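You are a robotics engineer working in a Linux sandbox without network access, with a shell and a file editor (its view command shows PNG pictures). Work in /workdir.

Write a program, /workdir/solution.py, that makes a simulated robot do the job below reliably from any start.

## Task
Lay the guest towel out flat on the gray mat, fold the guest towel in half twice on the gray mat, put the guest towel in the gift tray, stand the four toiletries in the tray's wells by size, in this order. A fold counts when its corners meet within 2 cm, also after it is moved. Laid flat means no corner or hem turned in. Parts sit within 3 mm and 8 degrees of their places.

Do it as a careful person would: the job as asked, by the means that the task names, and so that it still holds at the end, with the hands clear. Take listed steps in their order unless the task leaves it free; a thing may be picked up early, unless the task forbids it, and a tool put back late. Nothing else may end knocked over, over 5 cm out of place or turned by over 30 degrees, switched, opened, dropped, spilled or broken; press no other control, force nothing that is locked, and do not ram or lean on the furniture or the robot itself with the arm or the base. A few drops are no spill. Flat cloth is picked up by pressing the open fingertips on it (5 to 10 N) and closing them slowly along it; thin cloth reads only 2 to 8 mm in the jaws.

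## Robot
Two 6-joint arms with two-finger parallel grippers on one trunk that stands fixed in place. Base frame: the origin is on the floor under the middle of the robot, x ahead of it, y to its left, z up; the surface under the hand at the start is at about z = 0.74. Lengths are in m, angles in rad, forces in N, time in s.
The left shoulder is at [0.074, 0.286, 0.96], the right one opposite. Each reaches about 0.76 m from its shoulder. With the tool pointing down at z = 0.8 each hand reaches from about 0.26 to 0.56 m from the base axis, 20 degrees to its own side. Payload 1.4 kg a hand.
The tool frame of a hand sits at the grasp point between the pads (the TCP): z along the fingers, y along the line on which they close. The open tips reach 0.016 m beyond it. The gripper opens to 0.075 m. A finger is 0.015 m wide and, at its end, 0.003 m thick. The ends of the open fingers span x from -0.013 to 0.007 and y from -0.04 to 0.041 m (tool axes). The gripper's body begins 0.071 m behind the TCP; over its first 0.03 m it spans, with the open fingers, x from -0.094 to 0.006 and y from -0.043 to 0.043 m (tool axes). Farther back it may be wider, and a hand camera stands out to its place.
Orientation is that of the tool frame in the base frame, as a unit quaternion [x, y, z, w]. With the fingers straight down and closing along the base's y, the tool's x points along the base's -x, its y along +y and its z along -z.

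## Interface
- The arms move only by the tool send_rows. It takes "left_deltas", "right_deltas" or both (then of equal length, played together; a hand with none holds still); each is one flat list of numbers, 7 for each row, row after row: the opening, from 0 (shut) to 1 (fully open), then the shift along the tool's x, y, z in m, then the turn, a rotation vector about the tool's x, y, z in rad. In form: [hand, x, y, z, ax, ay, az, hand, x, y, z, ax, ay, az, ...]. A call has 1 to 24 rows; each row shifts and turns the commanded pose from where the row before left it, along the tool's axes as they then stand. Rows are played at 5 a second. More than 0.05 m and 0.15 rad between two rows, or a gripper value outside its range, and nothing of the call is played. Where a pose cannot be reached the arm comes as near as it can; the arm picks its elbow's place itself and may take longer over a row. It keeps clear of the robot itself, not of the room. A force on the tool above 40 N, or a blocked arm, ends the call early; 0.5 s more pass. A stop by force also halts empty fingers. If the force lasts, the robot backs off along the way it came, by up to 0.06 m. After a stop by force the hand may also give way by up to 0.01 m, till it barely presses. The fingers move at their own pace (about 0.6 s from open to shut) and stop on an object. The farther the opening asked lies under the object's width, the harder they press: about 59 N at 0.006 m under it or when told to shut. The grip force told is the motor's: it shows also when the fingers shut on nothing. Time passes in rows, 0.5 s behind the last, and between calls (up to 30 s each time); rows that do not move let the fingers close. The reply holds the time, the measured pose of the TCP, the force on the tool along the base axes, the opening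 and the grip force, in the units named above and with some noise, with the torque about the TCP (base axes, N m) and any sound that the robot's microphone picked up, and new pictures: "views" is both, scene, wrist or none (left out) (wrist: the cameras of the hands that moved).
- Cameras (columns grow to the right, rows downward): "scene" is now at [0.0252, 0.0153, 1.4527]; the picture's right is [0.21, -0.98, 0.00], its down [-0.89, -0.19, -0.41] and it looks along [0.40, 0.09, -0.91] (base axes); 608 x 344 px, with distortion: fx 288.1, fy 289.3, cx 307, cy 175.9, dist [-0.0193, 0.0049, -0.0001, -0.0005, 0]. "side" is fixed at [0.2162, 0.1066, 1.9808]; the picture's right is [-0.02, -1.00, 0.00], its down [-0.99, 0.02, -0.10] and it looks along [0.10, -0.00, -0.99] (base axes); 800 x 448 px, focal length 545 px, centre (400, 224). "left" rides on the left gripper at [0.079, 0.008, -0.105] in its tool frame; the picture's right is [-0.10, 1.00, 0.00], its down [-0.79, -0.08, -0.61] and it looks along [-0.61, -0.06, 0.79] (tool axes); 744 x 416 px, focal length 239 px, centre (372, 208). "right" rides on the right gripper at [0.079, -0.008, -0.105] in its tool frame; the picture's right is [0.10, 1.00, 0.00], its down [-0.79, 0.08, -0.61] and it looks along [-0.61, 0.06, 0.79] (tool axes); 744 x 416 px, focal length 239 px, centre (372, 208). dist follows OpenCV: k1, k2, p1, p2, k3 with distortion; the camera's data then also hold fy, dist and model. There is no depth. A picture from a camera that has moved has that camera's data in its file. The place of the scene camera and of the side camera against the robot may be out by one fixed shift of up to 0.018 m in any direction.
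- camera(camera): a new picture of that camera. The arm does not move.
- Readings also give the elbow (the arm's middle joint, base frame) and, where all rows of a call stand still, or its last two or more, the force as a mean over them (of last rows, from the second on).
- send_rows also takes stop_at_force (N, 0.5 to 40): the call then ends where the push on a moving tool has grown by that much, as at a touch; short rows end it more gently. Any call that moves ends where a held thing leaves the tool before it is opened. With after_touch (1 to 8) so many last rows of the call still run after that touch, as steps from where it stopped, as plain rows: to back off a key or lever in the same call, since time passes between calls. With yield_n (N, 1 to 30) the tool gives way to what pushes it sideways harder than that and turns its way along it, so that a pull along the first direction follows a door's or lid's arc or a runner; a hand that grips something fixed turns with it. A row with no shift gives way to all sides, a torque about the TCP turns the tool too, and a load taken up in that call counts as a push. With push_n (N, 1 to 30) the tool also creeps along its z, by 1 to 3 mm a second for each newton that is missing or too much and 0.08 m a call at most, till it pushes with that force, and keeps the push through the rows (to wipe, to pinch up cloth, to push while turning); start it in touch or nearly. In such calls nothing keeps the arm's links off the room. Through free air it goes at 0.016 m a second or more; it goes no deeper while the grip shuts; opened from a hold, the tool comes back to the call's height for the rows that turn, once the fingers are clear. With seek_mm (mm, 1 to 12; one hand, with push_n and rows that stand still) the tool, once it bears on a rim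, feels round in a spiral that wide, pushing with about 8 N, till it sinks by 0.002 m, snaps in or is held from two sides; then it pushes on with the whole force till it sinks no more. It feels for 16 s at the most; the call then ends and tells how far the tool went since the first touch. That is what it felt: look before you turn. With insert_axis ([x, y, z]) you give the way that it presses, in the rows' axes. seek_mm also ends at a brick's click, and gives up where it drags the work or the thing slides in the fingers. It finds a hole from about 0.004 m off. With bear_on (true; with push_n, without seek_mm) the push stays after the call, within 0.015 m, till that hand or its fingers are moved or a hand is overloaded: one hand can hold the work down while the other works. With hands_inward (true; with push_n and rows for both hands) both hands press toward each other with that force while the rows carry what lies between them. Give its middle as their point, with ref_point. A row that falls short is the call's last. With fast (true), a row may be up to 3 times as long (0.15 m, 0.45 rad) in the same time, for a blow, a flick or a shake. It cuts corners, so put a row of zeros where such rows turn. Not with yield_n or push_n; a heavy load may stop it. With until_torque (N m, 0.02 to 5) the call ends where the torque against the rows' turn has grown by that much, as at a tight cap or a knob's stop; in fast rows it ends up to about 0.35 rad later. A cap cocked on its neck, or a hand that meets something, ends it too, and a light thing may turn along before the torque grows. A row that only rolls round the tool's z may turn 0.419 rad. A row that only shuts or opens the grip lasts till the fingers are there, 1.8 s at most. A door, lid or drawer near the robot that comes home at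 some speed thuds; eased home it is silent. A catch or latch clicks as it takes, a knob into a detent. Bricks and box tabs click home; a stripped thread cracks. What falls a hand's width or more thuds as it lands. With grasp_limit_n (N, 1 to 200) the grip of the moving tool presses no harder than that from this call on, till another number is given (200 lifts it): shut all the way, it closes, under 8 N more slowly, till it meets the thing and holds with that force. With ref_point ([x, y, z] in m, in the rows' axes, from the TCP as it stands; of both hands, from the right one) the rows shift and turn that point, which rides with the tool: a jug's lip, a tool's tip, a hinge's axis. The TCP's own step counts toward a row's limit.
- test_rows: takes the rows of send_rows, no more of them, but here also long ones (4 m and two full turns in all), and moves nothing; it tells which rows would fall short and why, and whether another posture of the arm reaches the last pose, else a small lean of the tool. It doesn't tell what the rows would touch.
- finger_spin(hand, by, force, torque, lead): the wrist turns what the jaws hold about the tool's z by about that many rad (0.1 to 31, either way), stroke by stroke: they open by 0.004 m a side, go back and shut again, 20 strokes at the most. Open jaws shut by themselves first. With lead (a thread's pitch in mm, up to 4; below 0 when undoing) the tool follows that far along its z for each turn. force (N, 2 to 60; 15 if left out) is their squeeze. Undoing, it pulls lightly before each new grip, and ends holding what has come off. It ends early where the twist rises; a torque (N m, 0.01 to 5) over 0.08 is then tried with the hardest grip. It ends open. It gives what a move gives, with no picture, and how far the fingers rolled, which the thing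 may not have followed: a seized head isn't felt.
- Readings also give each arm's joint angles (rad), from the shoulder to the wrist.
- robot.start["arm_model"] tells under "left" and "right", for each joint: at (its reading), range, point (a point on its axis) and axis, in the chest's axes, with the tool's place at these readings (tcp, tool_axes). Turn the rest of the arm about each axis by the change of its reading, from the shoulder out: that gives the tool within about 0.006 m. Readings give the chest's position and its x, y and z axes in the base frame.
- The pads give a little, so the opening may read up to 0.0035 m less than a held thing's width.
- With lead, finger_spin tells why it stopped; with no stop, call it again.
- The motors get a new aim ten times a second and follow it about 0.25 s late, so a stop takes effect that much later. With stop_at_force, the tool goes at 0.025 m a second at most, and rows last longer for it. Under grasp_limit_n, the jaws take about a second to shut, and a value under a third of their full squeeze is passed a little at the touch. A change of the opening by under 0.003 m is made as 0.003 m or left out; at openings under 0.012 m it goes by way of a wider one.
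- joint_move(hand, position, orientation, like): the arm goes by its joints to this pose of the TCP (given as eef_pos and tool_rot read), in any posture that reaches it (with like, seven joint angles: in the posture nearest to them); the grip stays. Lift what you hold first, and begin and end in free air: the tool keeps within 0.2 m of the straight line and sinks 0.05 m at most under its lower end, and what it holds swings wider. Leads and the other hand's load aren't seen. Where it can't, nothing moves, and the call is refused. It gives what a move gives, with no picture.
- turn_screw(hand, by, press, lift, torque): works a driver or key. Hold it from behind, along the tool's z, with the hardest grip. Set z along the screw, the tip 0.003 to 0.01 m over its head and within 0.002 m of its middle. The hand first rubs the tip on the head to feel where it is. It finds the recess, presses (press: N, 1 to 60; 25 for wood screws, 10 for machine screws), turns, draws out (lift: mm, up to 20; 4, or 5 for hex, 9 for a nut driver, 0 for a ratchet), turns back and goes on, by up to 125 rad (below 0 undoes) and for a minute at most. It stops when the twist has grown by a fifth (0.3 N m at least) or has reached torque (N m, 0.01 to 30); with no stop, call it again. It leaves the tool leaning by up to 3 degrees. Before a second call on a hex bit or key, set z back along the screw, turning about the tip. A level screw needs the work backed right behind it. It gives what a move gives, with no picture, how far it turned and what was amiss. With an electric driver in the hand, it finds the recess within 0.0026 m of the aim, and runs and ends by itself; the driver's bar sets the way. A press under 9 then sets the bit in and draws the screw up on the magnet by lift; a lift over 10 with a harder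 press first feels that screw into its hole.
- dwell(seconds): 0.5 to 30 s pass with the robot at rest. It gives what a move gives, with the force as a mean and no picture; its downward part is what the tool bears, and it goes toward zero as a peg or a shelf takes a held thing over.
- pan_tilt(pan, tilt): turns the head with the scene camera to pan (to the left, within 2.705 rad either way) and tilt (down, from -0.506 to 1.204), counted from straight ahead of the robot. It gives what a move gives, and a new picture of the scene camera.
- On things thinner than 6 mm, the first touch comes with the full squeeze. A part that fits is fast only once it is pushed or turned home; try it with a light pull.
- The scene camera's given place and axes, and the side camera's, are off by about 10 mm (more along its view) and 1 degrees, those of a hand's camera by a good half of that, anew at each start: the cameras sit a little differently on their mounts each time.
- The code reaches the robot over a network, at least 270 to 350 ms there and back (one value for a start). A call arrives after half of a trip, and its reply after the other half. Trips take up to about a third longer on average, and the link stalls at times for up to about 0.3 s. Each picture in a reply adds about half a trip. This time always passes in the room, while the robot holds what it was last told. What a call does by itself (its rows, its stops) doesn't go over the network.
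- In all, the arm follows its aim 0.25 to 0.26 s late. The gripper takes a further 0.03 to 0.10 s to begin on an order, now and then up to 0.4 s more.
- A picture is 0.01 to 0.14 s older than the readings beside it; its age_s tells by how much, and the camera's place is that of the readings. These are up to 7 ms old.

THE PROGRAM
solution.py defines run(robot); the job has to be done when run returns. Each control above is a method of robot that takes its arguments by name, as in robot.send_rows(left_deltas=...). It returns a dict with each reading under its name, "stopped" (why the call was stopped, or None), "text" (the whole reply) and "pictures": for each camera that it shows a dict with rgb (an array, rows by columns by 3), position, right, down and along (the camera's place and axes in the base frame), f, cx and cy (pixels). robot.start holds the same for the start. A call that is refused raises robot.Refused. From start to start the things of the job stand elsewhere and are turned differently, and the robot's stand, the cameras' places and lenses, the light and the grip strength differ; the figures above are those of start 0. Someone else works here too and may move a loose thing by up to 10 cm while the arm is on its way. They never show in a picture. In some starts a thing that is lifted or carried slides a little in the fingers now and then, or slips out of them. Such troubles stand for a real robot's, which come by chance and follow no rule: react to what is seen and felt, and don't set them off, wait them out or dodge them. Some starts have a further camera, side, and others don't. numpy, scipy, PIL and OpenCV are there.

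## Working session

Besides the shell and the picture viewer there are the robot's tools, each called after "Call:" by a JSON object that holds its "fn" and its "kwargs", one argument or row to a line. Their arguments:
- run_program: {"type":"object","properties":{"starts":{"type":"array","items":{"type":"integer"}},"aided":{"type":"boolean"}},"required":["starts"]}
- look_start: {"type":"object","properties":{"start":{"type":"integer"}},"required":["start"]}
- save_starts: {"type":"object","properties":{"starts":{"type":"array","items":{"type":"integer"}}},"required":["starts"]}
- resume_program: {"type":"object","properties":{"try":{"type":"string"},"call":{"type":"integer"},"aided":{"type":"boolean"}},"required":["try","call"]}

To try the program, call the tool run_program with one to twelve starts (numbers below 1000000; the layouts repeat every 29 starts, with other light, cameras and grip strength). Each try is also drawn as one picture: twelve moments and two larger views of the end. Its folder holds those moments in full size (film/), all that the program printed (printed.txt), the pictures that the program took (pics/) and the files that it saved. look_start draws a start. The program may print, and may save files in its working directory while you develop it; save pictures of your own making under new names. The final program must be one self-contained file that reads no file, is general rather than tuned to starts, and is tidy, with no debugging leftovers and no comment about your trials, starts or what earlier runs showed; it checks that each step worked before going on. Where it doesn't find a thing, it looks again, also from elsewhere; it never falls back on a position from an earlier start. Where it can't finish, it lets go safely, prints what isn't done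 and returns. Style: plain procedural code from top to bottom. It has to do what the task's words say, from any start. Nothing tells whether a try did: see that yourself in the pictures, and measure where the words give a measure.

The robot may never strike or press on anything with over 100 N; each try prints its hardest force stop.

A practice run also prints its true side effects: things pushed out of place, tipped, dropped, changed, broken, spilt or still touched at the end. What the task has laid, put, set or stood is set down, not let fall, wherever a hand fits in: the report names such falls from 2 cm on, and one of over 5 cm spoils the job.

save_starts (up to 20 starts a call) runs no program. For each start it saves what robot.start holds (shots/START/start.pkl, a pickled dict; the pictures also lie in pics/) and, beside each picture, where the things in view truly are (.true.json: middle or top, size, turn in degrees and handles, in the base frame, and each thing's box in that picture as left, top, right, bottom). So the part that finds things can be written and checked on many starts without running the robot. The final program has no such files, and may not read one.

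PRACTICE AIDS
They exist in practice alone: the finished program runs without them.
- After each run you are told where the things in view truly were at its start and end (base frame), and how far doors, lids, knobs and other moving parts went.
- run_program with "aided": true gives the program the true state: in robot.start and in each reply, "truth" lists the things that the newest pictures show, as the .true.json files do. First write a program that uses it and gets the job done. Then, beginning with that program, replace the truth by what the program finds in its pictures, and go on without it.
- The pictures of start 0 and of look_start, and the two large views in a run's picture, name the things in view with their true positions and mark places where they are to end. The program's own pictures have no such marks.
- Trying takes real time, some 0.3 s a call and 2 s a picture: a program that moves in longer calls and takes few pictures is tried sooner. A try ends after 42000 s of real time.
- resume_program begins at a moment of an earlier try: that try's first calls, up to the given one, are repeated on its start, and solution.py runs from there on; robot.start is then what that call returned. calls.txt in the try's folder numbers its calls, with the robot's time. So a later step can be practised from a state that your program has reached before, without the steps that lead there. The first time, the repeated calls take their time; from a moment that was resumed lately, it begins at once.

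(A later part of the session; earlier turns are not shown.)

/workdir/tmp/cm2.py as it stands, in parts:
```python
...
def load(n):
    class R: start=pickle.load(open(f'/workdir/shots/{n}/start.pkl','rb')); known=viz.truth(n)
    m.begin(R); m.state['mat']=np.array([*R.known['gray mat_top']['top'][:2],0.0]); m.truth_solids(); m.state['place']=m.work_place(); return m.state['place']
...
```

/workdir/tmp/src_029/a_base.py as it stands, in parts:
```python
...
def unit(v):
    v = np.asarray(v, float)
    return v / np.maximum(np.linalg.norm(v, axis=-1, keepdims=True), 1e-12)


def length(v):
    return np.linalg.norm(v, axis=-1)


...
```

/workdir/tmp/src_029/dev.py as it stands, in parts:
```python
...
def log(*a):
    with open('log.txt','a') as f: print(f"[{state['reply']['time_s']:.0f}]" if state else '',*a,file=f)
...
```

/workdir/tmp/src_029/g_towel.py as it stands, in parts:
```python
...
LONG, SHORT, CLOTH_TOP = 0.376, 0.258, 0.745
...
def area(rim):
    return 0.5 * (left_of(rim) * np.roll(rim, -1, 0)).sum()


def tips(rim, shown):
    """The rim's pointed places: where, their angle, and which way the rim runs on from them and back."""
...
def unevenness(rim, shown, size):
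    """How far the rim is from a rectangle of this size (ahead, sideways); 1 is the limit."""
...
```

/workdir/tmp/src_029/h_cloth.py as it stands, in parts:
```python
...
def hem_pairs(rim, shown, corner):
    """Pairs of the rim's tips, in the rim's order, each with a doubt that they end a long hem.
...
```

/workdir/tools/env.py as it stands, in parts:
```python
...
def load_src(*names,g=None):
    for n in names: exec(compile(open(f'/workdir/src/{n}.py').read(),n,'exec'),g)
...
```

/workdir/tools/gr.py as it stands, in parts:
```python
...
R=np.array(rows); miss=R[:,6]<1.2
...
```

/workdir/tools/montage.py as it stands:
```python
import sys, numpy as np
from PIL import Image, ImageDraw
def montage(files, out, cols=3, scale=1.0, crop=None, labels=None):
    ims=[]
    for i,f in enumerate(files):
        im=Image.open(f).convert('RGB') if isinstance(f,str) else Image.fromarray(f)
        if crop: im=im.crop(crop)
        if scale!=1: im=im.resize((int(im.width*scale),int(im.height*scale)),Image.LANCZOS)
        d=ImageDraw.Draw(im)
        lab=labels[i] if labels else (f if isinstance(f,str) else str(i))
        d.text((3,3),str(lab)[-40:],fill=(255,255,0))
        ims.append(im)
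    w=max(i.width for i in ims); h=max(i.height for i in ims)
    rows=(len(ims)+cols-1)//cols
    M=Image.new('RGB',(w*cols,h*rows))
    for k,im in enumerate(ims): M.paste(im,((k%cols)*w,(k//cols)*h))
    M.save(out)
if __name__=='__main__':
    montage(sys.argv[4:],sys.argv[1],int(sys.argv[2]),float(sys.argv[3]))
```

View /workdir/tmp/m.png

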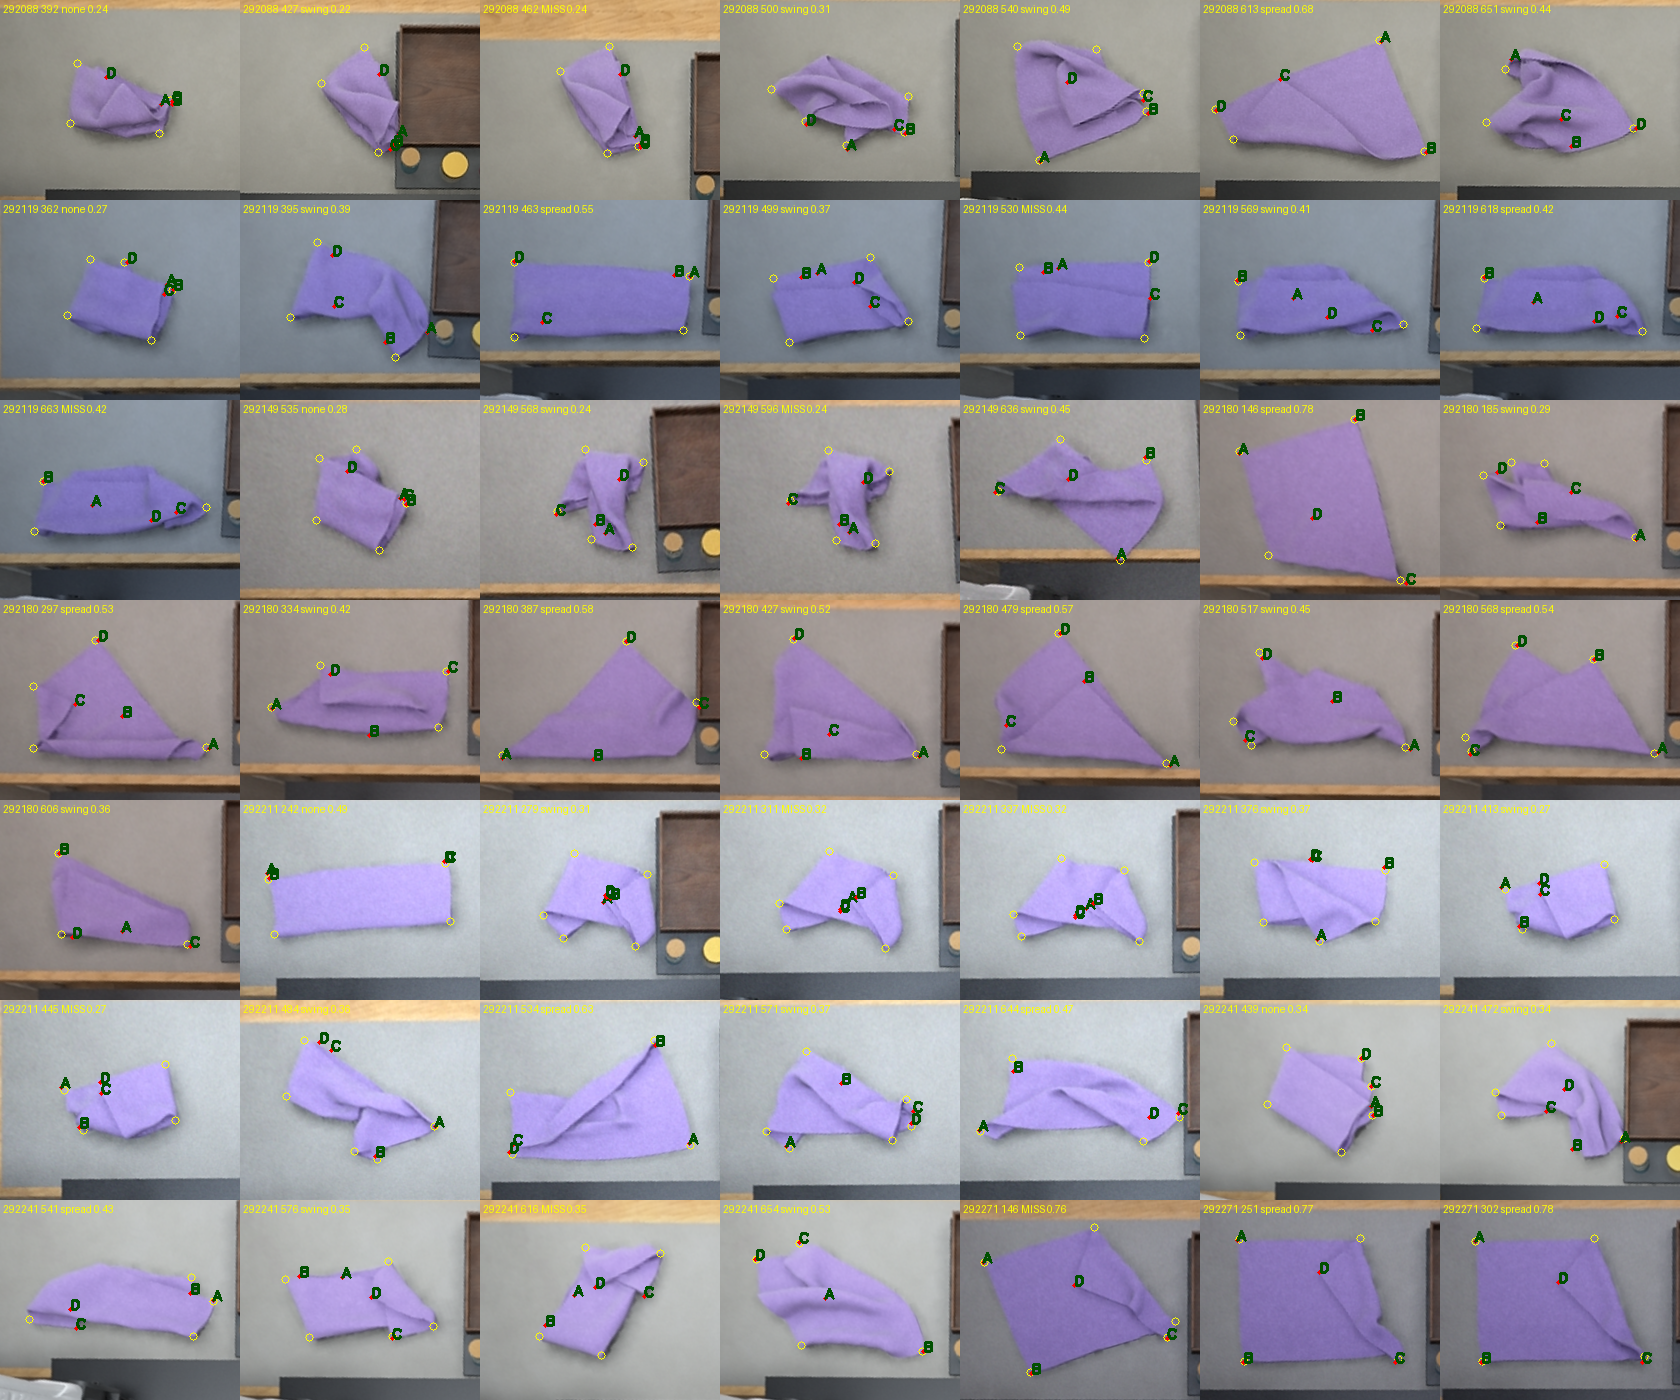

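```bash
cd /workdir && sed -n 34,125p tmp/src_ctx10/h_cloth.py; grep -n "nip" -A12 tmp/src_ctx10/i_fold.py | head -70
```

```text
def clamp_step(grip, jaw, shift, rows=1):
    tip, angles = clamp_pose(grip, max(jaw, 0.004 + grip["rise"]), *grip["turn"])
    return tip_step(tip + shift, grip_axes(angles), jaw, rows)


def fit_turn(hand, grip):
    """Choose the yaw, tilt and lean that reach and room allow for a grip; returns their cost."""
    def lack_of(turns):
        lack = 0.0
        for jaw in (grip["jaw"], 0.004 + grip["rise"]):
            tip, angles = clamp_pose(grip, jaw, *turns.T)
            axes = grip_axes(angles)
            pressed = tip - axes[..., 2] * TIP - UP * 0.006
            lack = lack + shortfall(hand, tip, axes, jaw) + np.maximum(0.5 - reach_margin(hand, pressed, axes) / 0.09, 0)
        return lack
    changes = TURNS[(TURNS[:, 2] == 0) | (grip["kind"] == "landing")] * [grip["play"], 1, 1] - [0, grip["tilt"], 0]
    options = changes + [grip["yaw"], grip["tilt"], 0]
    grip["turn"], cost = cheapest(options, length(changes * [2, 1, 0.8]), lack_of)
    return cost


def holding(hand):
    return state["jaw"][hand] == 0 and grip_width(hand) > 0.0018


def press(hand, force, jaw=None):
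    """Let the fingertips sink till they bear on what is under them, and open or close them along it."""
    down = {"insert_axis": (-state["aim"][hand][1][2]).tolist()} if abs(aimed_angles(hand)[2]) > 0.15 else {}
    move({hand: [step(jaw=jaw, rows=9)]}, push_n=force, views=DEV_VIEWS if jaw is not None else None, **down)


def take(hand, grip, rim):
    """Grip the cloth where it lies as the rim tells, with a second try; returns whether the hand holds it."""
    fit_turn(hand, grip)
    for _ in range(2):
        tip, angles = clamp_pose(grip, grip["jaw"], *grip["turn"])
        if not travel({hand: (tip + UP * 0.06, angles)}, JAW, "wrist"):
            return False
        shift = drift(seen(hand), rim, grip["spot"], 0.22 if grip["kind"] == "nip" else 0.06 + 0.015 * grip["layers"], MAT_TOP + 0.004 * grip["layers"])
        log("drift", hand, shift, grip["turn"], grip["spot"])
        if shift is None:
            return False
        over = clamp_step(grip, grip["jaw"], at(shift, 0.007 + 0.002 * grip["layers"]), 3)
        if not move({hand: [over]}):
            return False
        settle({hand: over[:2]}, 0.002, 2)
        press(hand, 8.0 if grip["kind"] == "nip" else 6.5)
        log("down", hand, fingertip(hand) - tip - at(shift, 0.0), grip_angles(measured(hand)[1]), state["reply"][hand + "_ft_force"])
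        if grip["kind"] == "nip":
            press(hand, 8.0, 0.0)
        else:
            sunk = aimed_tip(hand) - tip + at(-0.008 * ray(angles[0]) * np.sin(angles[2]), 0.001 - 0.002 * ramp(length(tip[:2] - arm_base(hand)), 0.22, 0.32))
            move({hand: [clamp_step(grip, jaw, sunk) for jaw in np.arange(grip["jaw"], 0.0085 + grip["rise"], -0.004)]})
            move({hand: [clamp_step(grip, 0.0, sunk + UP * 0.0003 * k) for k in range(4)]}, views=DEV_VIEWS)
        log("closed", hand, fingertip(hand) - clamp_pose(grip, 0.004 + grip["rise"], *grip["turn"])[0] - at(shift, 0.0), grip_width(hand), state["reply"][hand + "_ft_force"])
        if holding(hand):
            grip["spot"] = grip["spot"] + shift
            return True
    return False


def carry(tracks, speed=0.035, views=None):
    """Lead gripping hands along their tracks (fingertip place and wished angles); returns whether they still hold."""
    moved = move({h: [air_step(h, tip, wish) for tip, wish in track] for h, track in tracks.items()}, speed, views)
    return moved and all(holding(h) for h in tracks)


def hover(grip, back, height, cant):
    """A track's stop over a grip's place, so far toward the cloth's body, with the fingers leaning that way."""
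    yaw, tilt, lean = grip["turn"]
    return at(grip["spot"] + grip["inward"] * back, grip["floor"] + height), (yaw, grip["side"] * (cant - 1.5 * lean), tilt)


def laying(grip, hang, drag):
    """The track that brushes hanging cloth down, so that it lies flat behind its edge when that has come to a grip's place."""
    stops = [(hang + drag + 0.01, hang + 0.04, 0.15), (hang + drag - 0.025, hang, 0.25),
             (hang + drag - 0.08, hang - 0.045, 0.3), (0.025, 0.028 + grip["rise"], 0.3)]
    return [hover(grip, *stop) for stop in stops]


def steady_tilt(hand, grip, track_of):
    """Give a grip the tilt that also serves the track that goes with it; returns what the two cost."""
    fit_turn(hand, grip)
    grip["tilt"] = grip["turn"][1]
    for tip, (yaw, cant, _) in track_of(grip):
        grip["tilt"] = eased(hand, tip, (yaw, cant, grip["tilt"]), 0.008)[0][2]
    cost = fit_turn(hand, grip)
    return cost + 0.5 * abs(grip["turn"][1]) + max(eased(hand, tip, wish, 0.008)[1] for tip, wish in track_of(grip))


def poise(grips, height=0.012):
    """Bring the held edges to rest so high over their places, in the posture in which they are set down."""
103:    tw("nipped")
104-    high = max(solid[3] for solid in state["solids"].values()) + HANG + 0.04
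105-    lift = [hover(grip, *stop) for stop in ((0.005, 0.04, 0.6), (0.04, 0.1, 0.4), (0.09, 0.16, 0.2), (0.11, high - MAT_TOP, 0.0))]
106-    if not carry({"left": lift}, 0.03, DEV_BOTH):
107-        return False
108-    tw("lifted4")
109-    track = laying(end, HANG, V["drag"])
110-    (top, wish), first = track[0], aimed_angles("left")
111-    places = sweep("left", aimed_tip("left"), at(top, high), 4)
112-    if not carry({"left": [(place, first + (unwound("left", top, wish) - first) * k / 4) for k, place in enumerate(places)]}, 0.04):
113-        return False
114-    if not carry({"left": track[:1] * 4}, 0.03, DEV_BOTH):
115-        return False
```

```bash
cd /workdir && for d in runs/02[89]_*; do grep -vE '^  #' $d/log.txt | grep -E "\] (pair|stretch|closed)" | awk '/pair/{printf "\n%s %s d%s c%s L%.3f ",$1,$3,$4,$5,$6} /closed/{match($0,/\] [0-9.]+ \[/); printf "%s%s ",substr($3,1,1),substr($0,RSTART+2,RLENGTH-4)} /stretch/{printf "| %.1f ",$4*100}' | grep '|' | cut -c1-100; done | awk '{k=$2; n[k]++; if(n[k]<=9) print}' | sort -k2,2 | head -70; cat tools/gr.py | head -30
```

```text
[378] -- d1.17 c0.46 L0.240 l0.0057 r0.0078 | -0.3 | 0.6 | 2.0 l0.0063 
[395] -- d-0.02 c0.92 L0.235 l0.008 r0.0068 | -0.1 | 1.1 | 1.7 l0.0072 
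[569] -- d-0.31 c0.3 L0.343 l0.0064 r0.0056 | 0.0 | 1.2 | 2.5 l0.0 l0.0 
[595] -- d0.09 c0.3 L0.372 l0.0043 r0.0068 | 0.0 | 0.1 | 0.2 
[184] -A d-0.07 c0.3 L0.333 l0.005 r0.0058 | 1.0 | 2.3 
[364] -A d0.03 c0.15 L0.324 l0.0046 r0.0072 | 0.5 | 1.5 l0.0 l0.0 l0.0 l0.0037 l0.0034 
[427] -A d-1.15 c0.25 L0.318 l0.0058 r0.0029 | -0.1 | 0.9 | 0.9 l0.0042 
[472] -A d1.09 c0.9 L0.262 l0.0046 r0.0053 | -0.0 | 0.3 | 0.5 l0.0062 
[554] -A d0.1 c0.71 L0.296 l0.0029 r0.005 | 0.7 | 1.4 | 2.2 l0.0046 
[523] -C d-0.16 c0.15 L0.351 l0.0029 r0.0024 | -0.2 | 0.0 | 0.2 l0.0055 
[375] -D d-0.69 c0.35 L0.341 l0.0045 r0.0025 | 0.6 | 1.9 
[426] -D d-0.06 c0.25 L0.330 l0.0046 r0.0036 | 0.2 | 1.3 | 2.8 l0.0044 
[185] A- d0.52 c0.25 L0.303 l0.0038 r0.0 r0.0 r0.0048 | -0.1 | 0.5 | 1.1 l0.0083 
[334] A- d0.99 c0.3 L0.353 l0.0035 r0.0045 | -0.4 | 0.7 | 0.4 l0.0067 
[481] A- d0.55 c0.2 L0.338 l0.006 r0.0051 | 0.0 | 0.2 | 0.2 l0.0063 
[484] A- d0.02 c0.25 L0.326 l0.007 r0.0027 | 1.2 | 2.4 l0.0039 
[572] A- d0.0 c0.15 L0.330 l0.0057 r0.003 | 0.3 | 0.3 | 0.7 
[273] AC d0.67 c0.25 L0.409 l0.0029 r0.005 | 0.1 | 0.1 | 0.4 l0.006 
[617] AC d1.18 c0.15 L0.415 l0.0043 r0.006 | 0.0 | 0.1 | 0.1 
[274] AD d-0.13 c1.03 L0.296 l0.0036 r0.0033 | 2.6 
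[323] AD d0.51 c0.35 L0.312 l0.0064 r0.0029 | 0.4 | 1.9 
[520] AD d-1.2 c0.3 L0.339 l0.0036 r0.0025 | 0.2 | 0.4 | 1.0 
[571] AD d0.42 c0.54 L0.260 l0.0031 r0.0062 | 0.0 | -0.0 | -0.1 
[572] AD d-0.7 c0.38 L0.360 l0.0039 r0.0044 | -0.2 | 0.6 | 1.9 r0.006 l0.0048 l0.0149 
[540] B- d1.34 c0.15 L0.166 l0.0042 r0.003 | 0.8 | 0.7 | 1.0 l0.0046 
[55] B- d-0.46 c0.15 L0.305 l0.0032 r0.0044 | -0.3 | 0.6 | 1.8 
[105] BC d-0.67 c0.05 L0.364 l0.0067 r0.0048 | -0.4 | -0.0 | 1.0 r0.0044 l0.0052 l0.0044 r0.0089 r0.
[121] BC d-0.7 c0.2 L0.356 l0.0029 r0.0059 | -0.0 | 0.7 | 1.9 r0.0038 l0.0044 l0.0044 r0.0086 r0.009
[122] BC d-0.7 c0.55 L0.363 l0.0066 r0.0049 | -0.0 | -0.0 | 0.4 r0.0049 l0.0035 l0.0038 l0.0115 
[245] BC d-0.47 c0.2 L0.324 l0.0029 r0.0026 | -0.3 | 0.1 | 0.6 
[52] BC d0.03 c0.1 L0.274 l0.0056 r0.0063 | 0.3 | 0.6 | 1.5 
[54] BC d-0.47 c0.5 L0.231 l0.0024 r0.0042 | 0.1 | 1.0 | 2.1 
[54] BC d-0.9 c0.25 L0.262 l0.003 r0.0042 | -0.1 | 1.0 | 2.2 
[54] BC d-1.19 c0.2 L0.278 l0.0048 r0.0064 | -0.1 | 0.7 | 1.4 
[55] BC d0.28 c0.72 L0.246 l0.0038 r0.003 | 0.3 | 1.2 | 2.1 
[53] C- d0.94 c0.55 L0.290 l0.0038 r0.0022 r0.008 | 1.2 | 2.1 
[55] C- d0.4 c0.5 L0.288 l0.0041 r0.0025 | 0.5 | 1.4 | 2.3 
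[180] CA d0.24 c0.2 L0.344 l0.0043 r0.0062 | -0.5 | 0.0 | 0.1 l0.0048 
[517] CA d-0.11 c0.3 L0.324 l0.0042 r0.0045 | -0.5 | 0.3 | -0.1 l0.0042 
[195] CB d-0.43 c0.25 L0.359 l0.008 r0.0046 | -0.3 | 0.3 | 1.8 r0.0025 l0.0055 l0.0078 l0.0143 
[606] CB d0.45 c0.9 L0.330 l0.0064 r0.0022 r0.0 r0.0038 | -0.6 | 0.2 | 0.5 r0.0038 l0.0032 l0.0099 
# gr.py RUNS... : single-layer grips: reach, height and force at touch, width
import sys,re,glob,numpy as np
A=lambda s:np.array([float(x) for x in s.replace(',',' ').split()])
rows=[]
for r in sys.argv[1:]:
  for d in sorted(glob.glob(f'/workdir/runs/{r}_*')):
    cur={}; stage='flat'
    for l in open(d+'/log.txt'):
        if l.startswith('  #'): continue
        if 'fold1 TOWEL' in l: stage='late'
        if re.match(r"\[\d+\] look",l): stage='flat'
        m=re.match(r'\[(\d+)\] drift (\w+) \[.*?\] \[(.*?)\] \[(.*?)\]',l)
        if m: cur[m[2]]=dict(turn=A(m[3]),spot=A(m[4]))
        m=re.match(r'\[(\d+)\] down (\w+) \[(.*?)\] \[(.*?)\] \[(.*?)\]',l)
        if m and m[2] in cur: cur[m[2]].update(off=A(m[3]),ang=A(m[4]),F=A(m[5]))
        m=re.match(r'\[(\d+)\] closed (\w+) \[(.*?)\] ([\d.]+) \[(.*?)\]',l)
        if m and stage=='flat' and 'off' in cur.get(m[2],{}):
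            c=cur[m[2]]; rr=np.linalg.norm(c['spot']-[0.06,0.3 if m[2]=='left' else -0.3])
            rows.append((rr,c['off'][2]*1e3,c['F'][2],A(m[3])[2]*1e3,A(m[5])[2],c['turn'][1],float(m[4])*1e3,m[2]=='left',int(d.split('start')[-1]),int(m[1])))
R=np.array(rows); miss=R[:,6]<1.2
print(len(R),miss.sum())
for lo,hi in [(0,.22),(.22,.25),(.25,.28),(.28,.32),(.32,.38),(.38,.45),(.45,.5),(.5,.7)]:
    k=(R[:,0]>=lo)&(R[:,0]<hi)
    if k.any(): print(lo,hi,k.sum(),'miss',(k&miss).sum(),'down z %.1f±%.1f F %.1f±%.1f closed z %.1f F %.1f'%(R[k,1].mean(),R[k,1].std(),R[k,2].mean(),R[k,2].std(),R[k,3].mean(),R[k,4].mean()))
np.set_printoptions(precision=2,suppress=True,linewidth=150)
print('r downz F closedz F tilt w left start t'); print(R[miss][np.argsort(R[miss,0])])
```

```bash
cd /workdir && python tools/gr.py 027 028 029 | head -60; cat >> tools/gr.py <<'E'
for lo,hi in [(-9,0),(0,3),(3,5),(5,7),(7,9),(9,12),(12,30)]:
    k=(R[:,2]>=lo)&(R[:,2]<hi)
    if k.any(): print('F',lo,hi,k.sum(),'miss',(k&miss).sum(),'z %.1f r %.2f'%(R[k,1].mean(),R[k,0].mean()))
E
python tools/gr.py 027 028 029 | tail -7
```

```text
398 24
0 0.22 9 miss 4 down z 3.0±2.0 F -0.8±5.5 closed z 4.4 F -0.8
0.22 0.25 35 miss 6 down z 1.3±2.8 F 7.2±7.4 closed z 2.5 F 1.9
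0.25 0.28 49 miss 4 down z 1.1±2.4 F 12.0±5.8 closed z 2.0 F 5.2
0.28 0.32 68 miss 3 down z 1.0±1.9 F 11.4±5.1 closed z 1.7 F 5.3
0.32 0.38 62 miss 0 down z 0.9±1.8 F 10.9±1.9 closed z 1.3 F 6.5
0.38 0.45 29 miss 3 down z 1.5±2.3 F 10.2±0.9 closed z 2.2 F 7.1
0.45 0.5 31 miss 1 down z 0.6±1.6 F 10.1±0.8 closed z 1.0 F 7.6
0.5 0.7 115 miss 3 down z -0.8±1.7 F 10.5±1.1 closed z 0.1 F 7.1
r downz F closedz F tilt w left start t
[[   0.22    3.3    -3.7     5.7    -4.     -0.2     0.4     1.   2271.    119.  ]
 [   0.22    3.1    -4.2     3.5    -0.2    -0.2     0.      1.   2271.    138.  ]
 [   0.22    3.1    -3.4     4.2     0.9    -0.3     0.      1.   2271.    167.  ]
 [   0.22    4.4    -3.1     5.5    -3.5    -0.3     0.      1.   2271.    185.  ]
 [   0.22    3.1    -4.4     4.8    -3.9    -0.15    0.      1.   2271.     96.  ]
 [   0.22    2.5    -4.2     3.7    -1.4    -0.15    0.      1.   2271.     77.  ]
 [   0.24    7.8     2.1     6.7    -5.7    -0.3     0.      1.   1840.    182.  ]
 [   0.24    8.3    -0.1     8.2    -3.6    -0.3     0.      1.   1840.    165.  ]
 [   0.25    6.5     2.      8.3    -0.2    -0.2     0.      1.   1840.    125.  ]
 [   0.25    6.4     2.2     7.4    -5.3    -0.2     0.      1.   1840.    142.  ]
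 [   0.26    4.7    -3.4     5.3    -0.4    -0.15    0.      1.   2119.    635.  ]
 [   0.26    3.8    -4.7     4.7    -2.8    -0.15    0.      1.   2119.    658.  ]
 [   0.27    2.6     7.1     3.7     2.6    -0.25    0.      1.   2211.    329.  ]
 [   0.27    5.7    -4.5     6.2    -0.8    -0.2     0.      1.   2426.    480.  ]
 [   0.28    5.6    -4.5     5.5    -1.1    -0.15    0.      1.   2426.    453.  ]
 [   0.28    4.9    -4.8     5.3     0.8    -0.15    0.      1.   2426.    431.  ]
 [   0.29    7.6     0.6     6.8    -4.1    -0.3     0.      1.   2271.    339.  ]
 [   0.38    3.7     8.8     1.4    -1.2     0.      0.      1.   2395.     74.  ]
 [   0.38    3.2     9.2     4.      6.2     0.      0.      1.   2395.     93.  ]
 [   0.39    3.7    10.5     3.8     6.      0.      0.      1.   1728.     69.  ]
 [   0.48    0.8    11.4     3.3     4.2    -0.15    0.      1.   2334.    145.  ]
 [   0.58   -3.      9.3    -5.9    20.9     0.25    0.      0.   2180.    220.  ]
 [   0.58   -3.1    12.     -4.3     9.1     0.25    0.      0.   2180.    238.  ]
 [   0.58   -0.1    10.6    -1.7     6.6     0.      0.      0.   2180.    648.  ]]
F -9 0 23 miss 12 z 3.2 r 0.24
F 0 3 5 miss 4 z 7.3 r 0.25
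F 3 5 1 miss 0 z 2.2 r 0.23
F 5 7 5 miss 0 z 0.9 r 0.26
F 7 9 34 miss 2 z 0.4 r 0.41
F 9 12 231 miss 5 z 0.6 r 0.44
F 12 30 99 miss 1 z -0.4 r 0.33
```

```bash
cd /workdir && cat > tools/pr.py <<'E'
# pr.py : how the pair chooser fares on tmp/looks.pkl
import sys,pickle
sys.path.insert(0,'/workdir/tools')
from env import *
g=globals(); load_src('a_base','b_move','c_see','d_survey','e_tray','f_hand','g_towel','h_cloth',g=g)
L=[o for o in pickle.load(open('/workdir/tmp/looks.pkl','rb')) if o['rim'] is not None and o['prev'] not in('start',) and unevenness(o['rim'],o['shown'],np.array([SHORT,LONG])).max()>1]
def names(o,p,r=0.028): return {k for k in range(4) if length(o['c'][k,:2]-p)<r}
def long_pair(o,a,b): return any({i,j} in({1,2},{0,3}) for i in names(o,a) for j in names(o,b))
if __name__=='__main__':
  X=[]
  for o in L:
    T=tips(o['rim'],o['shown']); op=area(o['rim'])/LONG/SHORT
    for t in T:
        X.append((len(names(o,t['at'])),t['angle'],op,length(t['at']-o['rim'].mean(0))))
    tp=[(a,b) for a in T for b in T if a['index']<b['index'] and long_pair(o,a['at'],b['at'])]
    P=sorted(hem_pairs(o['rim'],o['shown'],None),key=lambda p:p[0])
    if op<0.68 and (tp or P and P[0][0]<1) and not(o['t']<75): 
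        def f(a,b):
            u=unit(b['at']-a['at']); r=abs(a['index']-b['index'])*0.002; r=min(r,len(o['rim'])*0.002-r)
            return 'L%.2f run%.2f ang %.1f %.1f al %.2f %.2f'%(length(a['at']-b['at']),r,a['angle'],b['angle'],max(a['on']@u,a['back']@u),max(-b['on']@u,-b['back']@u))
        print(o['run'][1:3]+o['run'][9:],o['t'],o['prev'],'%.2f'%op,'| best',('%.1f %s '%(P[0][0],long_pair(o,P[0][1]['at'],P[0][2]['at']))+f(*P[0][1:])) if P else None,'| true',[f(a,b) for a,b in tp][:2])
  X=np.array(X); X=X[X[:,2]<0.68]
  for lo,hi in [(0,.8),(.8,1),(1,1.2),(1.2,1.4),(1.4,1.6),(1.6,1.75),(1.75,1.9),(1.9,2.3)]:
    k=(X[:,1]>=lo)&(X[:,1]<hi); print(lo,hi,k.sum(),'true %.2f'%(X[k,0]>0).mean(),'far ones %.2f'%(X[k&(X[:,3]>0.17),0]>0).mean())
E
python tools/pr.py 2>&1 | cut -c1-190
```

```text
271456 85 swing 0.51 | best -0.7 True L0.34 run0.38 ang 1.8 1.6 al 0.99 0.97 | true ['L0.34 run0.38 ang 1.6 1.8 al 0.97 0.99']
271456 228 swing 0.46 | best 0.6 False L0.36 run0.41 ang 1.9 1.6 al 1.00 0.94 | true ['L0.24 run0.33 ang 1.6 2.0 al 0.74 0.78']
271456 280 spread 0.38 | best 0.3 False L0.36 run0.41 ang 1.9 1.8 al 1.00 0.88 | true ['L0.36 run0.48 ang 1.7 2.2 al 0.87 0.95']
271456 320 swing 0.52 | best 0.3 False L0.36 run0.40 ang 1.7 1.9 al 1.00 1.00 | true []
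271581 94 swing 0.43 | best 0.2 True L0.35 run0.38 ang 1.0 1.9 al 0.97 1.00 | true ['L0.35 run0.38 ang 1.0 1.9 al 0.97 1.00']
281840 245 swing 0.55 | best 0.0 True L0.32 run0.35 ang 1.8 1.5 al 0.99 0.98 | true ['L0.32 run0.35 ang 1.5 1.8 al 0.98 0.99']
282016 97 MISS 0.67 | best 0.3 True L0.33 run0.36 ang 1.9 1.6 al 1.00 0.99 | true ['L0.33 run0.36 ang 1.6 1.9 al 0.99 1.00', 'L0.33 run0.36 ang 1.6 1.9 al 0.98 1.00']
282016 138 swing 0.45 | best 0.0 False L0.33 run0.39 ang 1.8 1.7 al 0.71 1.00 | true ['L0.29 run0.35 ang 1.8 1.9 al 0.97 0.97', 'L0.22 run0.34 ang 1.7 2.0 al 0.73 0.99']
282061 195 swing 0.51 | best 0.0 False L0.27 run0.30 ang 1.5 1.8 al 1.00 0.90 | true ['L0.36 run0.39 ang 1.7 1.8 al 0.95 0.98']
292088 427 swing 0.22 | best 1.5 False L0.22 run0.28 ang 2.0 1.7 al 0.80 0.88 | true ['L0.04 run0.05 ang 2.1 2.0 al 1.00 1.00']
292088 462 MISS 0.24 | best 0.9 False L0.23 run0.29 ang 2.0 1.8 al 0.89 0.80 | true []
292088 500 swing 0.31 | best 1.6 False L0.29 run0.35 ang 2.0 1.5 al 0.93 0.85 | true ['L0.10 run0.14 ang 1.8 1.2 al 0.70 0.60']
292088 540 swing 0.49 | best 1.3 False L0.24 run0.27 ang 2.3 1.8 al 0.93 0.96 | true ['L0.04 run0.06 ang 1.8 2.0 al 0.93 0.94']
292088 613 spread 0.68 | best -0.7 True L0.37 run0.40 ang 1.8 1.6 al 0.99 1.00 | true ['L0.37 run0.40 ang 1.8 1.6 al 0.99 1.00']
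292088 651 swing 0.44 | best 0.8 False L0.31 run0.36 ang 1.6 1.7 al 0.82 0.83 | true ['L0.29 run0.39 ang 1.7 1.8 al 0.81 1.00']
292119 362 none 0.27 | best 2.9 False L0.18 run0.20 ang 2.0 1.9 al 0.97 1.00 | true ['L0.12 run0.12 ang 2.0 2.3 al 1.00 0.98']
292119 395 swing 0.39 | best 0.7 False L0.24 run0.29 ang 1.4 1.7 al 0.89 0.79 | true []
292119 463 spread 0.55 | best 0.2 True L0.37 run0.38 ang 1.9 1.7 al 0.99 1.00 | true ['L0.37 run0.38 ang 1.9 1.7 al 0.99 1.00', 'L0.37 run0.38 ang 1.9 1.7 al 0.99 1.00']
292119 530 MISS 0.44 | best 0.1 False L0.16 run0.17 ang 1.8 1.8 al 1.00 1.00 | true []
292119 569 swing 0.41 | best 0.2 False L0.34 run0.37 ang 1.9 1.5 al 1.00 0.99 | true []
292119 618 spread 0.42 | best 0.0 False L0.35 run0.38 ang 1.8 1.7 al 1.00 0.99 | true []
292119 663 MISS 0.42 | best 0.1 False L0.36 run0.40 ang 1.8 1.8 al 0.98 0.76 | true []
292149 636 swing 0.45 | best 0.1 False L0.30 run0.33 ang 1.6 1.5 al 0.86 0.97 | true ['L0.32 run0.41 ang 1.9 1.6 al 0.99 0.98']
292180 185 swing 0.29 | best 0.5 False L0.30 run0.36 ang 1.4 1.7 al 0.94 0.87 | true []
292180 297 spread 0.53 | best 0.0 True L0.32 run0.35 ang 1.5 1.8 al 0.98 1.00 | true ['L0.32 run0.35 ang 1.5 1.8 al 0.98 1.00']
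292180 334 swing 0.42 | best 0.5 False L0.13 run0.15 ang 1.9 1.7 al 0.90 0.98 | true []
292180 387 spread 0.58 | best 0.0 True L0.35 run0.38 ang 1.8 1.0 al 1.00 1.00 | true ['L0.35 run0.38 ang 1.8 1.0 al 1.00 1.00']
292180 427 swing 0.52 | best -0.6 False L0.32 run0.34 ang 1.7 1.7 al 0.98 0.99 | true ['L0.35 run0.38 ang 1.7 1.9 al 0.79 0.99']
292180 479 spread 0.57 | best 0.0 True L0.36 run0.37 ang 1.0 1.8 al 1.00 1.00 | true ['L0.36 run0.37 ang 1.0 1.8 al 1.00 1.00']
292180 517 swing 0.45 | best 0.4 False L0.32 run0.36 ang 1.9 1.1 al 0.86 0.94 | true ['L0.37 run0.43 ang 1.1 1.3 al 0.98 0.98']
292180 568 spread 0.54 | best -0.5 False L0.38 run0.42 ang 1.5 0.9 al 0.86 1.00 | true ['L0.32 run0.47 ang 1.8 1.5 al 0.99 0.99', 'L0.37 run0.45 ang 1.8 0.9 al 0.99 0.99']
292180 606 swing 0.36 | best 0.5 True L0.33 run0.39 ang 1.9 1.7 al 0.78 0.98 | true ['L0.33 run0.39 ang 1.9 1.7 al 0.78 0.98']
292211 226 FLAT 0.49 | best 0.0 False L0.37 run0.38 ang 1.7 1.7 al 1.00 1.00 | true ['L0.37 run0.39 ang 1.9 1.6 al 0.99 1.00']
292211 242 none 0.49 | best 0.0 False L0.37 run0.39 ang 1.7 1.7 al 1.00 1.00 | true ['L0.37 run0.39 ang 1.8 1.6 al 1.00 0.99']
292211 337 MISS 0.32 | best 0.7 False L0.25 run0.28 ang 1.9 1.6 al 0.97 0.88 | true []
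292211 376 swing 0.37 | best 0.3 False L0.27 run0.29 ang 1.7 1.8 al 1.00 0.99 | true []
292211 484 swing 0.36 | best 0.0 False L0.33 run0.35 ang 1.5 1.7 al 0.99 0.96 | true []
292211 534 spread 0.63 | best -0.7 True L0.37 run0.40 ang 1.7 1.8 al 1.00 0.99 | true ['L0.37 run0.40 ang 1.8 1.7 al 0.99 1.00', 'L0.38 run0.49 ang 1.3 1.7 al 0.99 0.78']
292211 571 swing 0.37 | best 0.9 True L0.26 run0.30 ang 1.7 1.9 al 0.75 0.98 | true ['L0.26 run0.30 ang 1.7 1.9 al 0.75 0.98']
292211 644 spread 0.47 | best 0.2 True L0.37 run0.41 ang 1.7 1.8 al 0.90 0.97 | true ['L0.37 run0.41 ang 1.7 1.8 al 0.90 0.97']
292241 423 FLAT 0.33 | best 1.0 False L0.20 run0.25 ang 1.8 1.7 al 0.92 0.98 | true ['L0.06 run0.07 ang 2.1 2.2 al 0.98 0.98', 'L0.12 run0.14 ang 2.1 1.7 al 1.00 0.98']
292241 439 none 0.34 | best 1.3 False L0.20 run0.25 ang 1.9 1.8 al 0.91 0.99 | true ['L0.06 run0.07 ang 2.0 2.2 al 0.95 0.97', 'L0.12 run0.14 ang 2.0 1.8 al 0.99 0.97']
292241 576 swing 0.35 | best 0.3 False L0.17 run0.17 ang 1.9 1.9 al 0.93 1.00 | true []
292241 616 MISS 0.35 | best 0.5 False L0.14 run0.15 ang 1.8 1.9 al 1.00 1.00 | true []
292241 654 swing 0.53 | best 1.5 False L0.25 run0.28 ang 2.1 1.8 al 0.95 0.96 | true ['L0.34 run0.39 ang 1.8 2.2 al 0.74 0.85']
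292271 556 swing 0.29 | best 0.0 False L0.26 run0.31 ang 1.5 1.4 al 0.79 0.99 | true []
292271 595 swing 0.46 | best 0.1 False L0.37 run0.41 ang 1.7 1.8 al 0.86 0.98 | true ['L0.28 run0.30 ang 1.9 2.0 al 0.99 0.95']
292271 649 spread 0.50 | best 0.2 False L0.37 run0.38 ang 1.5 1.9 al 0.99 1.00 | true []
292334 184 swing 0.33 | best 0.0 False L0.32 run0.35 ang 1.4 1.2 al 0.86 1.00 | true ['L0.33 run0.40 ang 1.4 1.7 al 0.99 0.91']
292334 274 swing 0.48 | best 0.4 True L0.30 run0.32 ang 1.9 1.9 al 0.90 0.98 | true ['L0.30 run0.32 ang 1.9 1.9 al 0.98 0.90']
292334 520 swing 0.57 | best -0.7 True L0.34 run0.37 ang 1.7 1.8 al 1.00 0.92 | true ['L0.34 run0.37 ang 1.8 1.7 al 0.92 1.00']
292365 445 spread 0.41 | best 0.0 False L0.36 run0.38 ang 1.8 1.8 al 0.97 1.00 | true ['L0.36 run0.39 ang 1.7 1.6 al 1.00 0.94']
292365 572 swing 0.34 | best 0.0 False L0.33 run0.35 ang 1.4 1.2 al 0.96 1.00 | true []
292365 624 spread 0.62 | best 0.0 True L0.37 run0.38 ang 1.5 1.8 al 1.00 1.00 | true ['L0.37 run0.38 ang 1.5 1.8 al 1.00 1.00']
292395 180 swing 0.41 | best 0.2 False L0.34 run0.40 ang 1.8 1.3 al 0.92 0.94 | true []
292395 232 spread 0.47 | best -0.1 False L0.19 run0.20 ang 1.7 1.7 al 0.99 0.96 | true ['L0.33 run0.47 ang 1.7 1.0 al 0.97 0.96']
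292395 325 spread 0.38 | best 0.5 False L0.36 run0.44 ang 1.6 1.7 al 0.96 0.94 | true []
292395 367 swing 0.45 | best 0.1 False L0.35 run0.40 ang 1.5 1.6 al 1.00 0.97 | true ['L0.25 run0.30 ang 1.7 1.7 al 0.97 0.57']
292395 406 MISS 0.54 | best 0.0 False L0.36 run0.40 ang 1.6 1.7 al 0.86 1.00 | true []
292395 484 MISS 0.42 | best 0.7 False L0.28 run0.32 ang 1.6 2.1 al 0.73 0.90 | true []
292395 523 swing 0.33 | best 0.3 False L0.35 run0.40 ang 1.8 1.6 al 0.98 0.97 | true ['L0.18 run0.23 ang 2.1 2.0 al 0.69 0.91']
292395 576 spread 0.63 | best -0.7 True L0.34 run0.36 ang 1.0 1.8 al 0.89 1.00 | true ['L0.34 run0.36 ang 1.0 1.8 al 0.89 1.00']
292395 670 spread 0.37 | best 0.8 True L0.27 run0.30 ang 1.3 2.0 al 0.99 0.81 | true ['L0.27 run0.30 ang 2.0 1.3 al 0.81 0.99']
292426 253 FLAT 0.38 | best 0.8 False L0.19 run0.27 ang 0.9 1.8 al -0.40 0.97 | true []
292426 364 swing 0.46 | best 0.4 False L0.29 run0.32 ang 1.9 1.9 al 0.99 0.78 | true []
292426 414 spread 0.66 | best 0.4 True L0.33 run0.39 ang 1.8 1.8 al 0.80 1.00 | true ['L0.33 run0.39 ang 1.8 1.8 al 0.80 1.00']
292426 463 MISS 0.67 | best 0.5 False L0.29 run0.32 ang 2.0 1.7 al 0.90 0.99 | true ['L0.34 run0.40 ang 1.8 1.7 al 0.72 1.00']
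292426 519 MISS 0.32 | best 0.6 False L0.25 run0.33 ang 1.9 1.7 al 0.95 0.88 | true []
292426 554 swing 0.32 | best 0.1 False L0.30 run0.33 ang 1.9 1.7 al 0.97 1.00 | true []
292426 641 swing 0.43 | best -0.1 True L0.37 run0.40 ang 1.6 1.8 al 0.82 0.86/workdir/tools/pr.py:24: RuntimeWarning: Mean of empty slice.
  k=(X[:,1]>=lo)&(X[:,1]<hi); print(lo,hi,k.sum(),'true %.2f'%(X[k,0]>0).mean(),'far ones %.2f'%(X[k&(X[:,3]>0.17),0]>0).mean())
numpy/_core/_methods.py:144: RuntimeWarning: invalid value encountered in scalar divide
  ret = ret.dtype.type(ret / rcount)
 | true ['L0.37 run0.40 ang 1.6 1.8 al 0.82 0.86']
0 0.8 0 true nan far ones nan
0.8 1 8 true 0.62 far ones 1.00
1 1.2 8 true 1.00 far ones 1.00
1.2 1.4 18 true 0.83 far ones 0.91
1.4 1.6 57 true 0.63 far ones 0.85
1.6 1.75 130 true 0.72 far ones 0.89
1.75 1.9 134 true 0.66 far ones 0.72
1.9 2.3 228 true 0.25 far ones 0.42
```

```bash
cd /workdir && python - <<'E'
import re,glob,numpy as np
np.set_printoptions(precision=1,suppress=True,linewidth=200)
for d in sorted(glob.glob('runs/02[789]_*')):
    prev=None;out=[]
    for l in open(d+'/log.txt'):
        m=re.match(r'\[(\d+)\] (look|hung1) TOWEL (\[\[.*?\]\]) open (\S+)',l)
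        if 'FLAT' in l and not l.startswith('  #'): out.append('FLAT'); break
        if not m or int(m[1])>310: continue
        c=np.array(eval(m[3]))*100
        if m[2]=='hung1': out.append('H[D%s A%s]'%(c[3]-c[2],(c[0]-c[1])[2:]))
        else: out.append(m[4])
    print(d[-9:],*out[1:9])
E
```

```text
start1392 0.69 H[D[  1.2  18.3 -14.2] A[-23.2]] 0.78 H[D[  3.9  13.3 -14.5] A[-22.5]] 0.86 H[D[ 0.6 11.4 18.8] A[24.4]] 0.9 H[D[ -1.5   0.3 -20.5] A[-22.6]]
start1433 0.31 0.65 H[D[ -0.5  15.  -15.4] A[-24.7]] 0.84 H[D[  1.4   4.6 -23.9] A[-22.7]] 1.0 FLAT
start1456 0.71 0.54 H[D[ -3.5  -0.9 -16.4] A[-23.]] 0.8 H[D[ -3.6   2.5 -16.6] A[-23.8]] 0.76 0.49 H[D[ -6.   -0.3 -12.4] A[0.1]]
start1482 0.64 H[D[ -1.5  18.1 -10.3] A[-22.4]] 0.83 H[D[  1.8   1.9 -25.1] A[-23.]] 1.0 FLAT
start1529 0.59 H[D[  0.2  17.5 -15.2] A[-22.9]] 0.87 H[D[  4.2   1.3 -24.4] A[-23.1]] 0.99 FLAT
start1559 0.61 H[D[ -0.5   1.2 -24.2] A[-23.1]] 1.0 FLAT
start1581 0.68 0.45 H[D[  2.1  14.4 -19.1] A[-22.8]] 0.87 H[D[  2.7   3.3 -23.6] A[-25.4]] 1.0 FLAT
start1596 0.31 0.62 H[D[-0.5 13.9 -9.7] A[-22.7]] 0.82 H[D[  0.3   2.4 -23.6] A[-23.4]] 0.99 FLAT
start1633 0.69 H[D[  1.   12.9 -15.3] A[-23.2]] 0.87 H[D[ -3.9   5.3 -23.8] A[-22.9]] 0.92 H[D[ -2.5   4.5 -23.7] A[-22.8]] 0.94 H[D[  1.4   2.2 -25.3] A[-22.8]]
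start1663 0.65 H[D[  0.5  20.2 -11.8] A[-22.8]] 0.82 H[D[  2.9   1.3 -22.5] A[-22.9]] 1.0 FLAT
start1695 0.64 H[D[ 3.6 18.4 -9.4] A[-22.3]] 0.82 H[D[  3.2  -1.1 -21.1] A[-22.7]] 0.99 FLAT
start1728 0.61 H[D[  1.7  -0.6 -18.1] A[-24.8]] 0.93 H[D[  2.2   1.1 -18. ] A[-24.5]] 0.97 H[D[  1.6   2.8 -23. ] A[-24.5]] 0.99 H[D[  4.2   1.6 -20.5] A[-25.6]]
start1743 0.63 H[D[  2.7  18.7 -12.3] A[-23.7]] 0.83 H[D[  4.4  -0.2 -21.5] A[-22.9]] 1.0 FLAT
start1791 0.65 H[D[ -0.1  18.6 -15.4] A[-22.9]] 0.86 H[D[  4.5   2.5 -23.4] A[-22.9]] 1.0 FLAT
start1819 0.62 H[D[  2.8  18.  -10.3] A[-24.7]] 0.83 H[D[  3.2  -2.3 -20.6] A[-25.3]] 1.0 FLAT
start1840 0.75 H[D[ 3.2 19.9 -8.2] A[-23.1]] 0.83 0.85 0.85 0.57 H[D[ -0.8   0.5 -21.7] A[-22.6]] 0.95
start1866 0.67 H[D[  1.7  18.1 -14.9] A[-22.8]] 0.85 H[D[  0.9   2.  -23.6] A[-22.5]] 1.0 FLAT
start1886 0.31 0.6 H[D[  1.8  -1.  -21. ] A[-22.6]] 1.0 FLAT
start1926 0.31 0.69 H[D[  1.4   2.4 -23.4] A[-25.4]] 1.0 FLAT
start1968 0.65 H[D[  1.4  19.1 -14.8] A[-22.9]] 0.85 H[D[  2.5   3.7 -23.7] A[-24.8]] 0.97 FLAT
start2000 0.6 H[D[  1.   17.2 -17.2] A[-22.6]] 0.89 H[D[  3.    4.3 -24.2] A[-22.3]] 1.0 FLAT
start2016 0.62 0.68 0.46 H[D[ -4.9   1.5 -22.9] A[-22.]] 0.89 H[D[  5.8   1.6 -18. ] A[-22.8]] 0.91 H[D[  4.4   1.5 -20.7] A[-22.9]]
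start2048 0.68 H[D[  1.1   0.2 -22.5] A[-22.9]] 0.9 H[D[  2.7   2.  -23.6] A[-22.9]] 0.99 FLAT
start2061 0.63 H[D[  4.3  16.3 -11.3] A[-23.8]] 0.78 H[D[  2.   12.  -13.9] A[-23.9]] 0.88 0.51 H[D[ -2.7  -3.3 -24.5] A[-22.6]] 1.0
start2088 0.73 H[D[  0.8  16.7 -14.8] A[-23.]] 0.86 H[D[  2.1   0.8 -25.3] A[-22.8]] 1.0 FLAT
start2119 0.62 H[D[  2.7  14.1 -15.8] A[-23.1]] 0.86 H[D[ -0.8   2.3 -25.1] A[-23.9]] 0.98 FLAT
start2149 0.65 H[D[  8.9   7.  -19.5] A[-22.4]] 0.88 H[D[  2.4   2.1 -23.4] A[-23.]] 1.0 FLAT
start2180 0.64 H[D[-1.1 23.6 -8.4] A[5.1]] 0.8 0.29 H[D[ -1.6  -4.7 -14.4] A[11.4]] 0.55 FLAT
start2211 0.64 H[D[  1.1   1.2 -24.2] A[-22.8]] 1.0 FLAT
start2241 0.68 H[D[  0.2  18.  -13.9] A[-23.4]] 0.85 H[D[ -1.4  -0.9 -25.1] A[-22.5]] 1.0 FLAT
start2271 0.76 0.77 H[D[  0.6  16.7 -15.2] A[-25.]] 0.79 H[D[  0.6  15.7 -13.1] A[-25.3]] 0.8 FLAT
start2302 0.67 H[D[  0.7  14.6 -17.3] A[-22.9]] 0.86 H[D[  1.7   3.2 -24.7] A[-22.7]] 1.0 FLAT
start2334 0.61 H[D[-1.7 23.7 -6.8] A[6.5]] 0.85 0.34 H[D[ 2.2  1.7 19.3] A[22.8]] 0.87 0.48 H[D[-2.7  1.3 24.4] A[23.3]]
start2365 0.66 H[D[ -0.2  18.2 -15.6] A[-22.1]] 0.83 H[D[  4.    0.6 -22.8] A[-22.8]] 0.99 FLAT
start2395 0.64 0.62 0.7 0.42 H[D[  0.3  14.2 -15.6] A[20.4]] 0.48 0.43 H[D[ -6.9  11.6 -12.3] A[22.9]]
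start2426 0.65 H[D[  0.9  17.2 -17.1] A[-23.5]] 0.86 H[D[  4.2   4.4 -23.9] A[-23.]] 0.99 FLAT
```

```bash
cd /workdir && python tools/lk.py tmp/m.png 0 35 "o['run']>'028' and o['t']<100 and o['prev']!='none' and o['prev']!='spread'"; for s in 2180 2334 2395 2271; do echo $s; python tools/fl.py 029_start$s 20 150; done
```

```text
25
2180
lw3.2 anchor 
53 open0.64 pair C- 0.94 0.55; lw3.8 rw2.2 nodrift anew rw8.0 lack1.2 lack2.1 spread 
146 open0.8 pair CB -0.2 17.11; pair A- 1.25 93.61; pair -C 1.62 17.0; 
2334
lw4.8 anchor 
55 open0.61 pair C- 0.4 0.5; lw4.1 rw2.5 lack0.5 lack1.4 lack2.3 spread 
126 open0.85 pair CB -0.19 27.33; pair A- 0.97 115.42; pair -C 1.36 19.03; lw0.0 
2395
lw3.1 anchor 
53 open0.64 pair BC 0.63 0.2; lw0.0 rw2.9 lw0.0 anew MISS 
105 open0.62 pair C- 1.13 1.58; lw4.3 nodrift anew MISS 
140 open0.7 
2271
lw6.5 anchor 
56 open0.76 pair BC -1.17 0.37; lw0.0 rw3.6 lw0.0 anew lw0.4 lw0.0 MISS 
146 open0.77 pair BC -0.95 0.38; 
```

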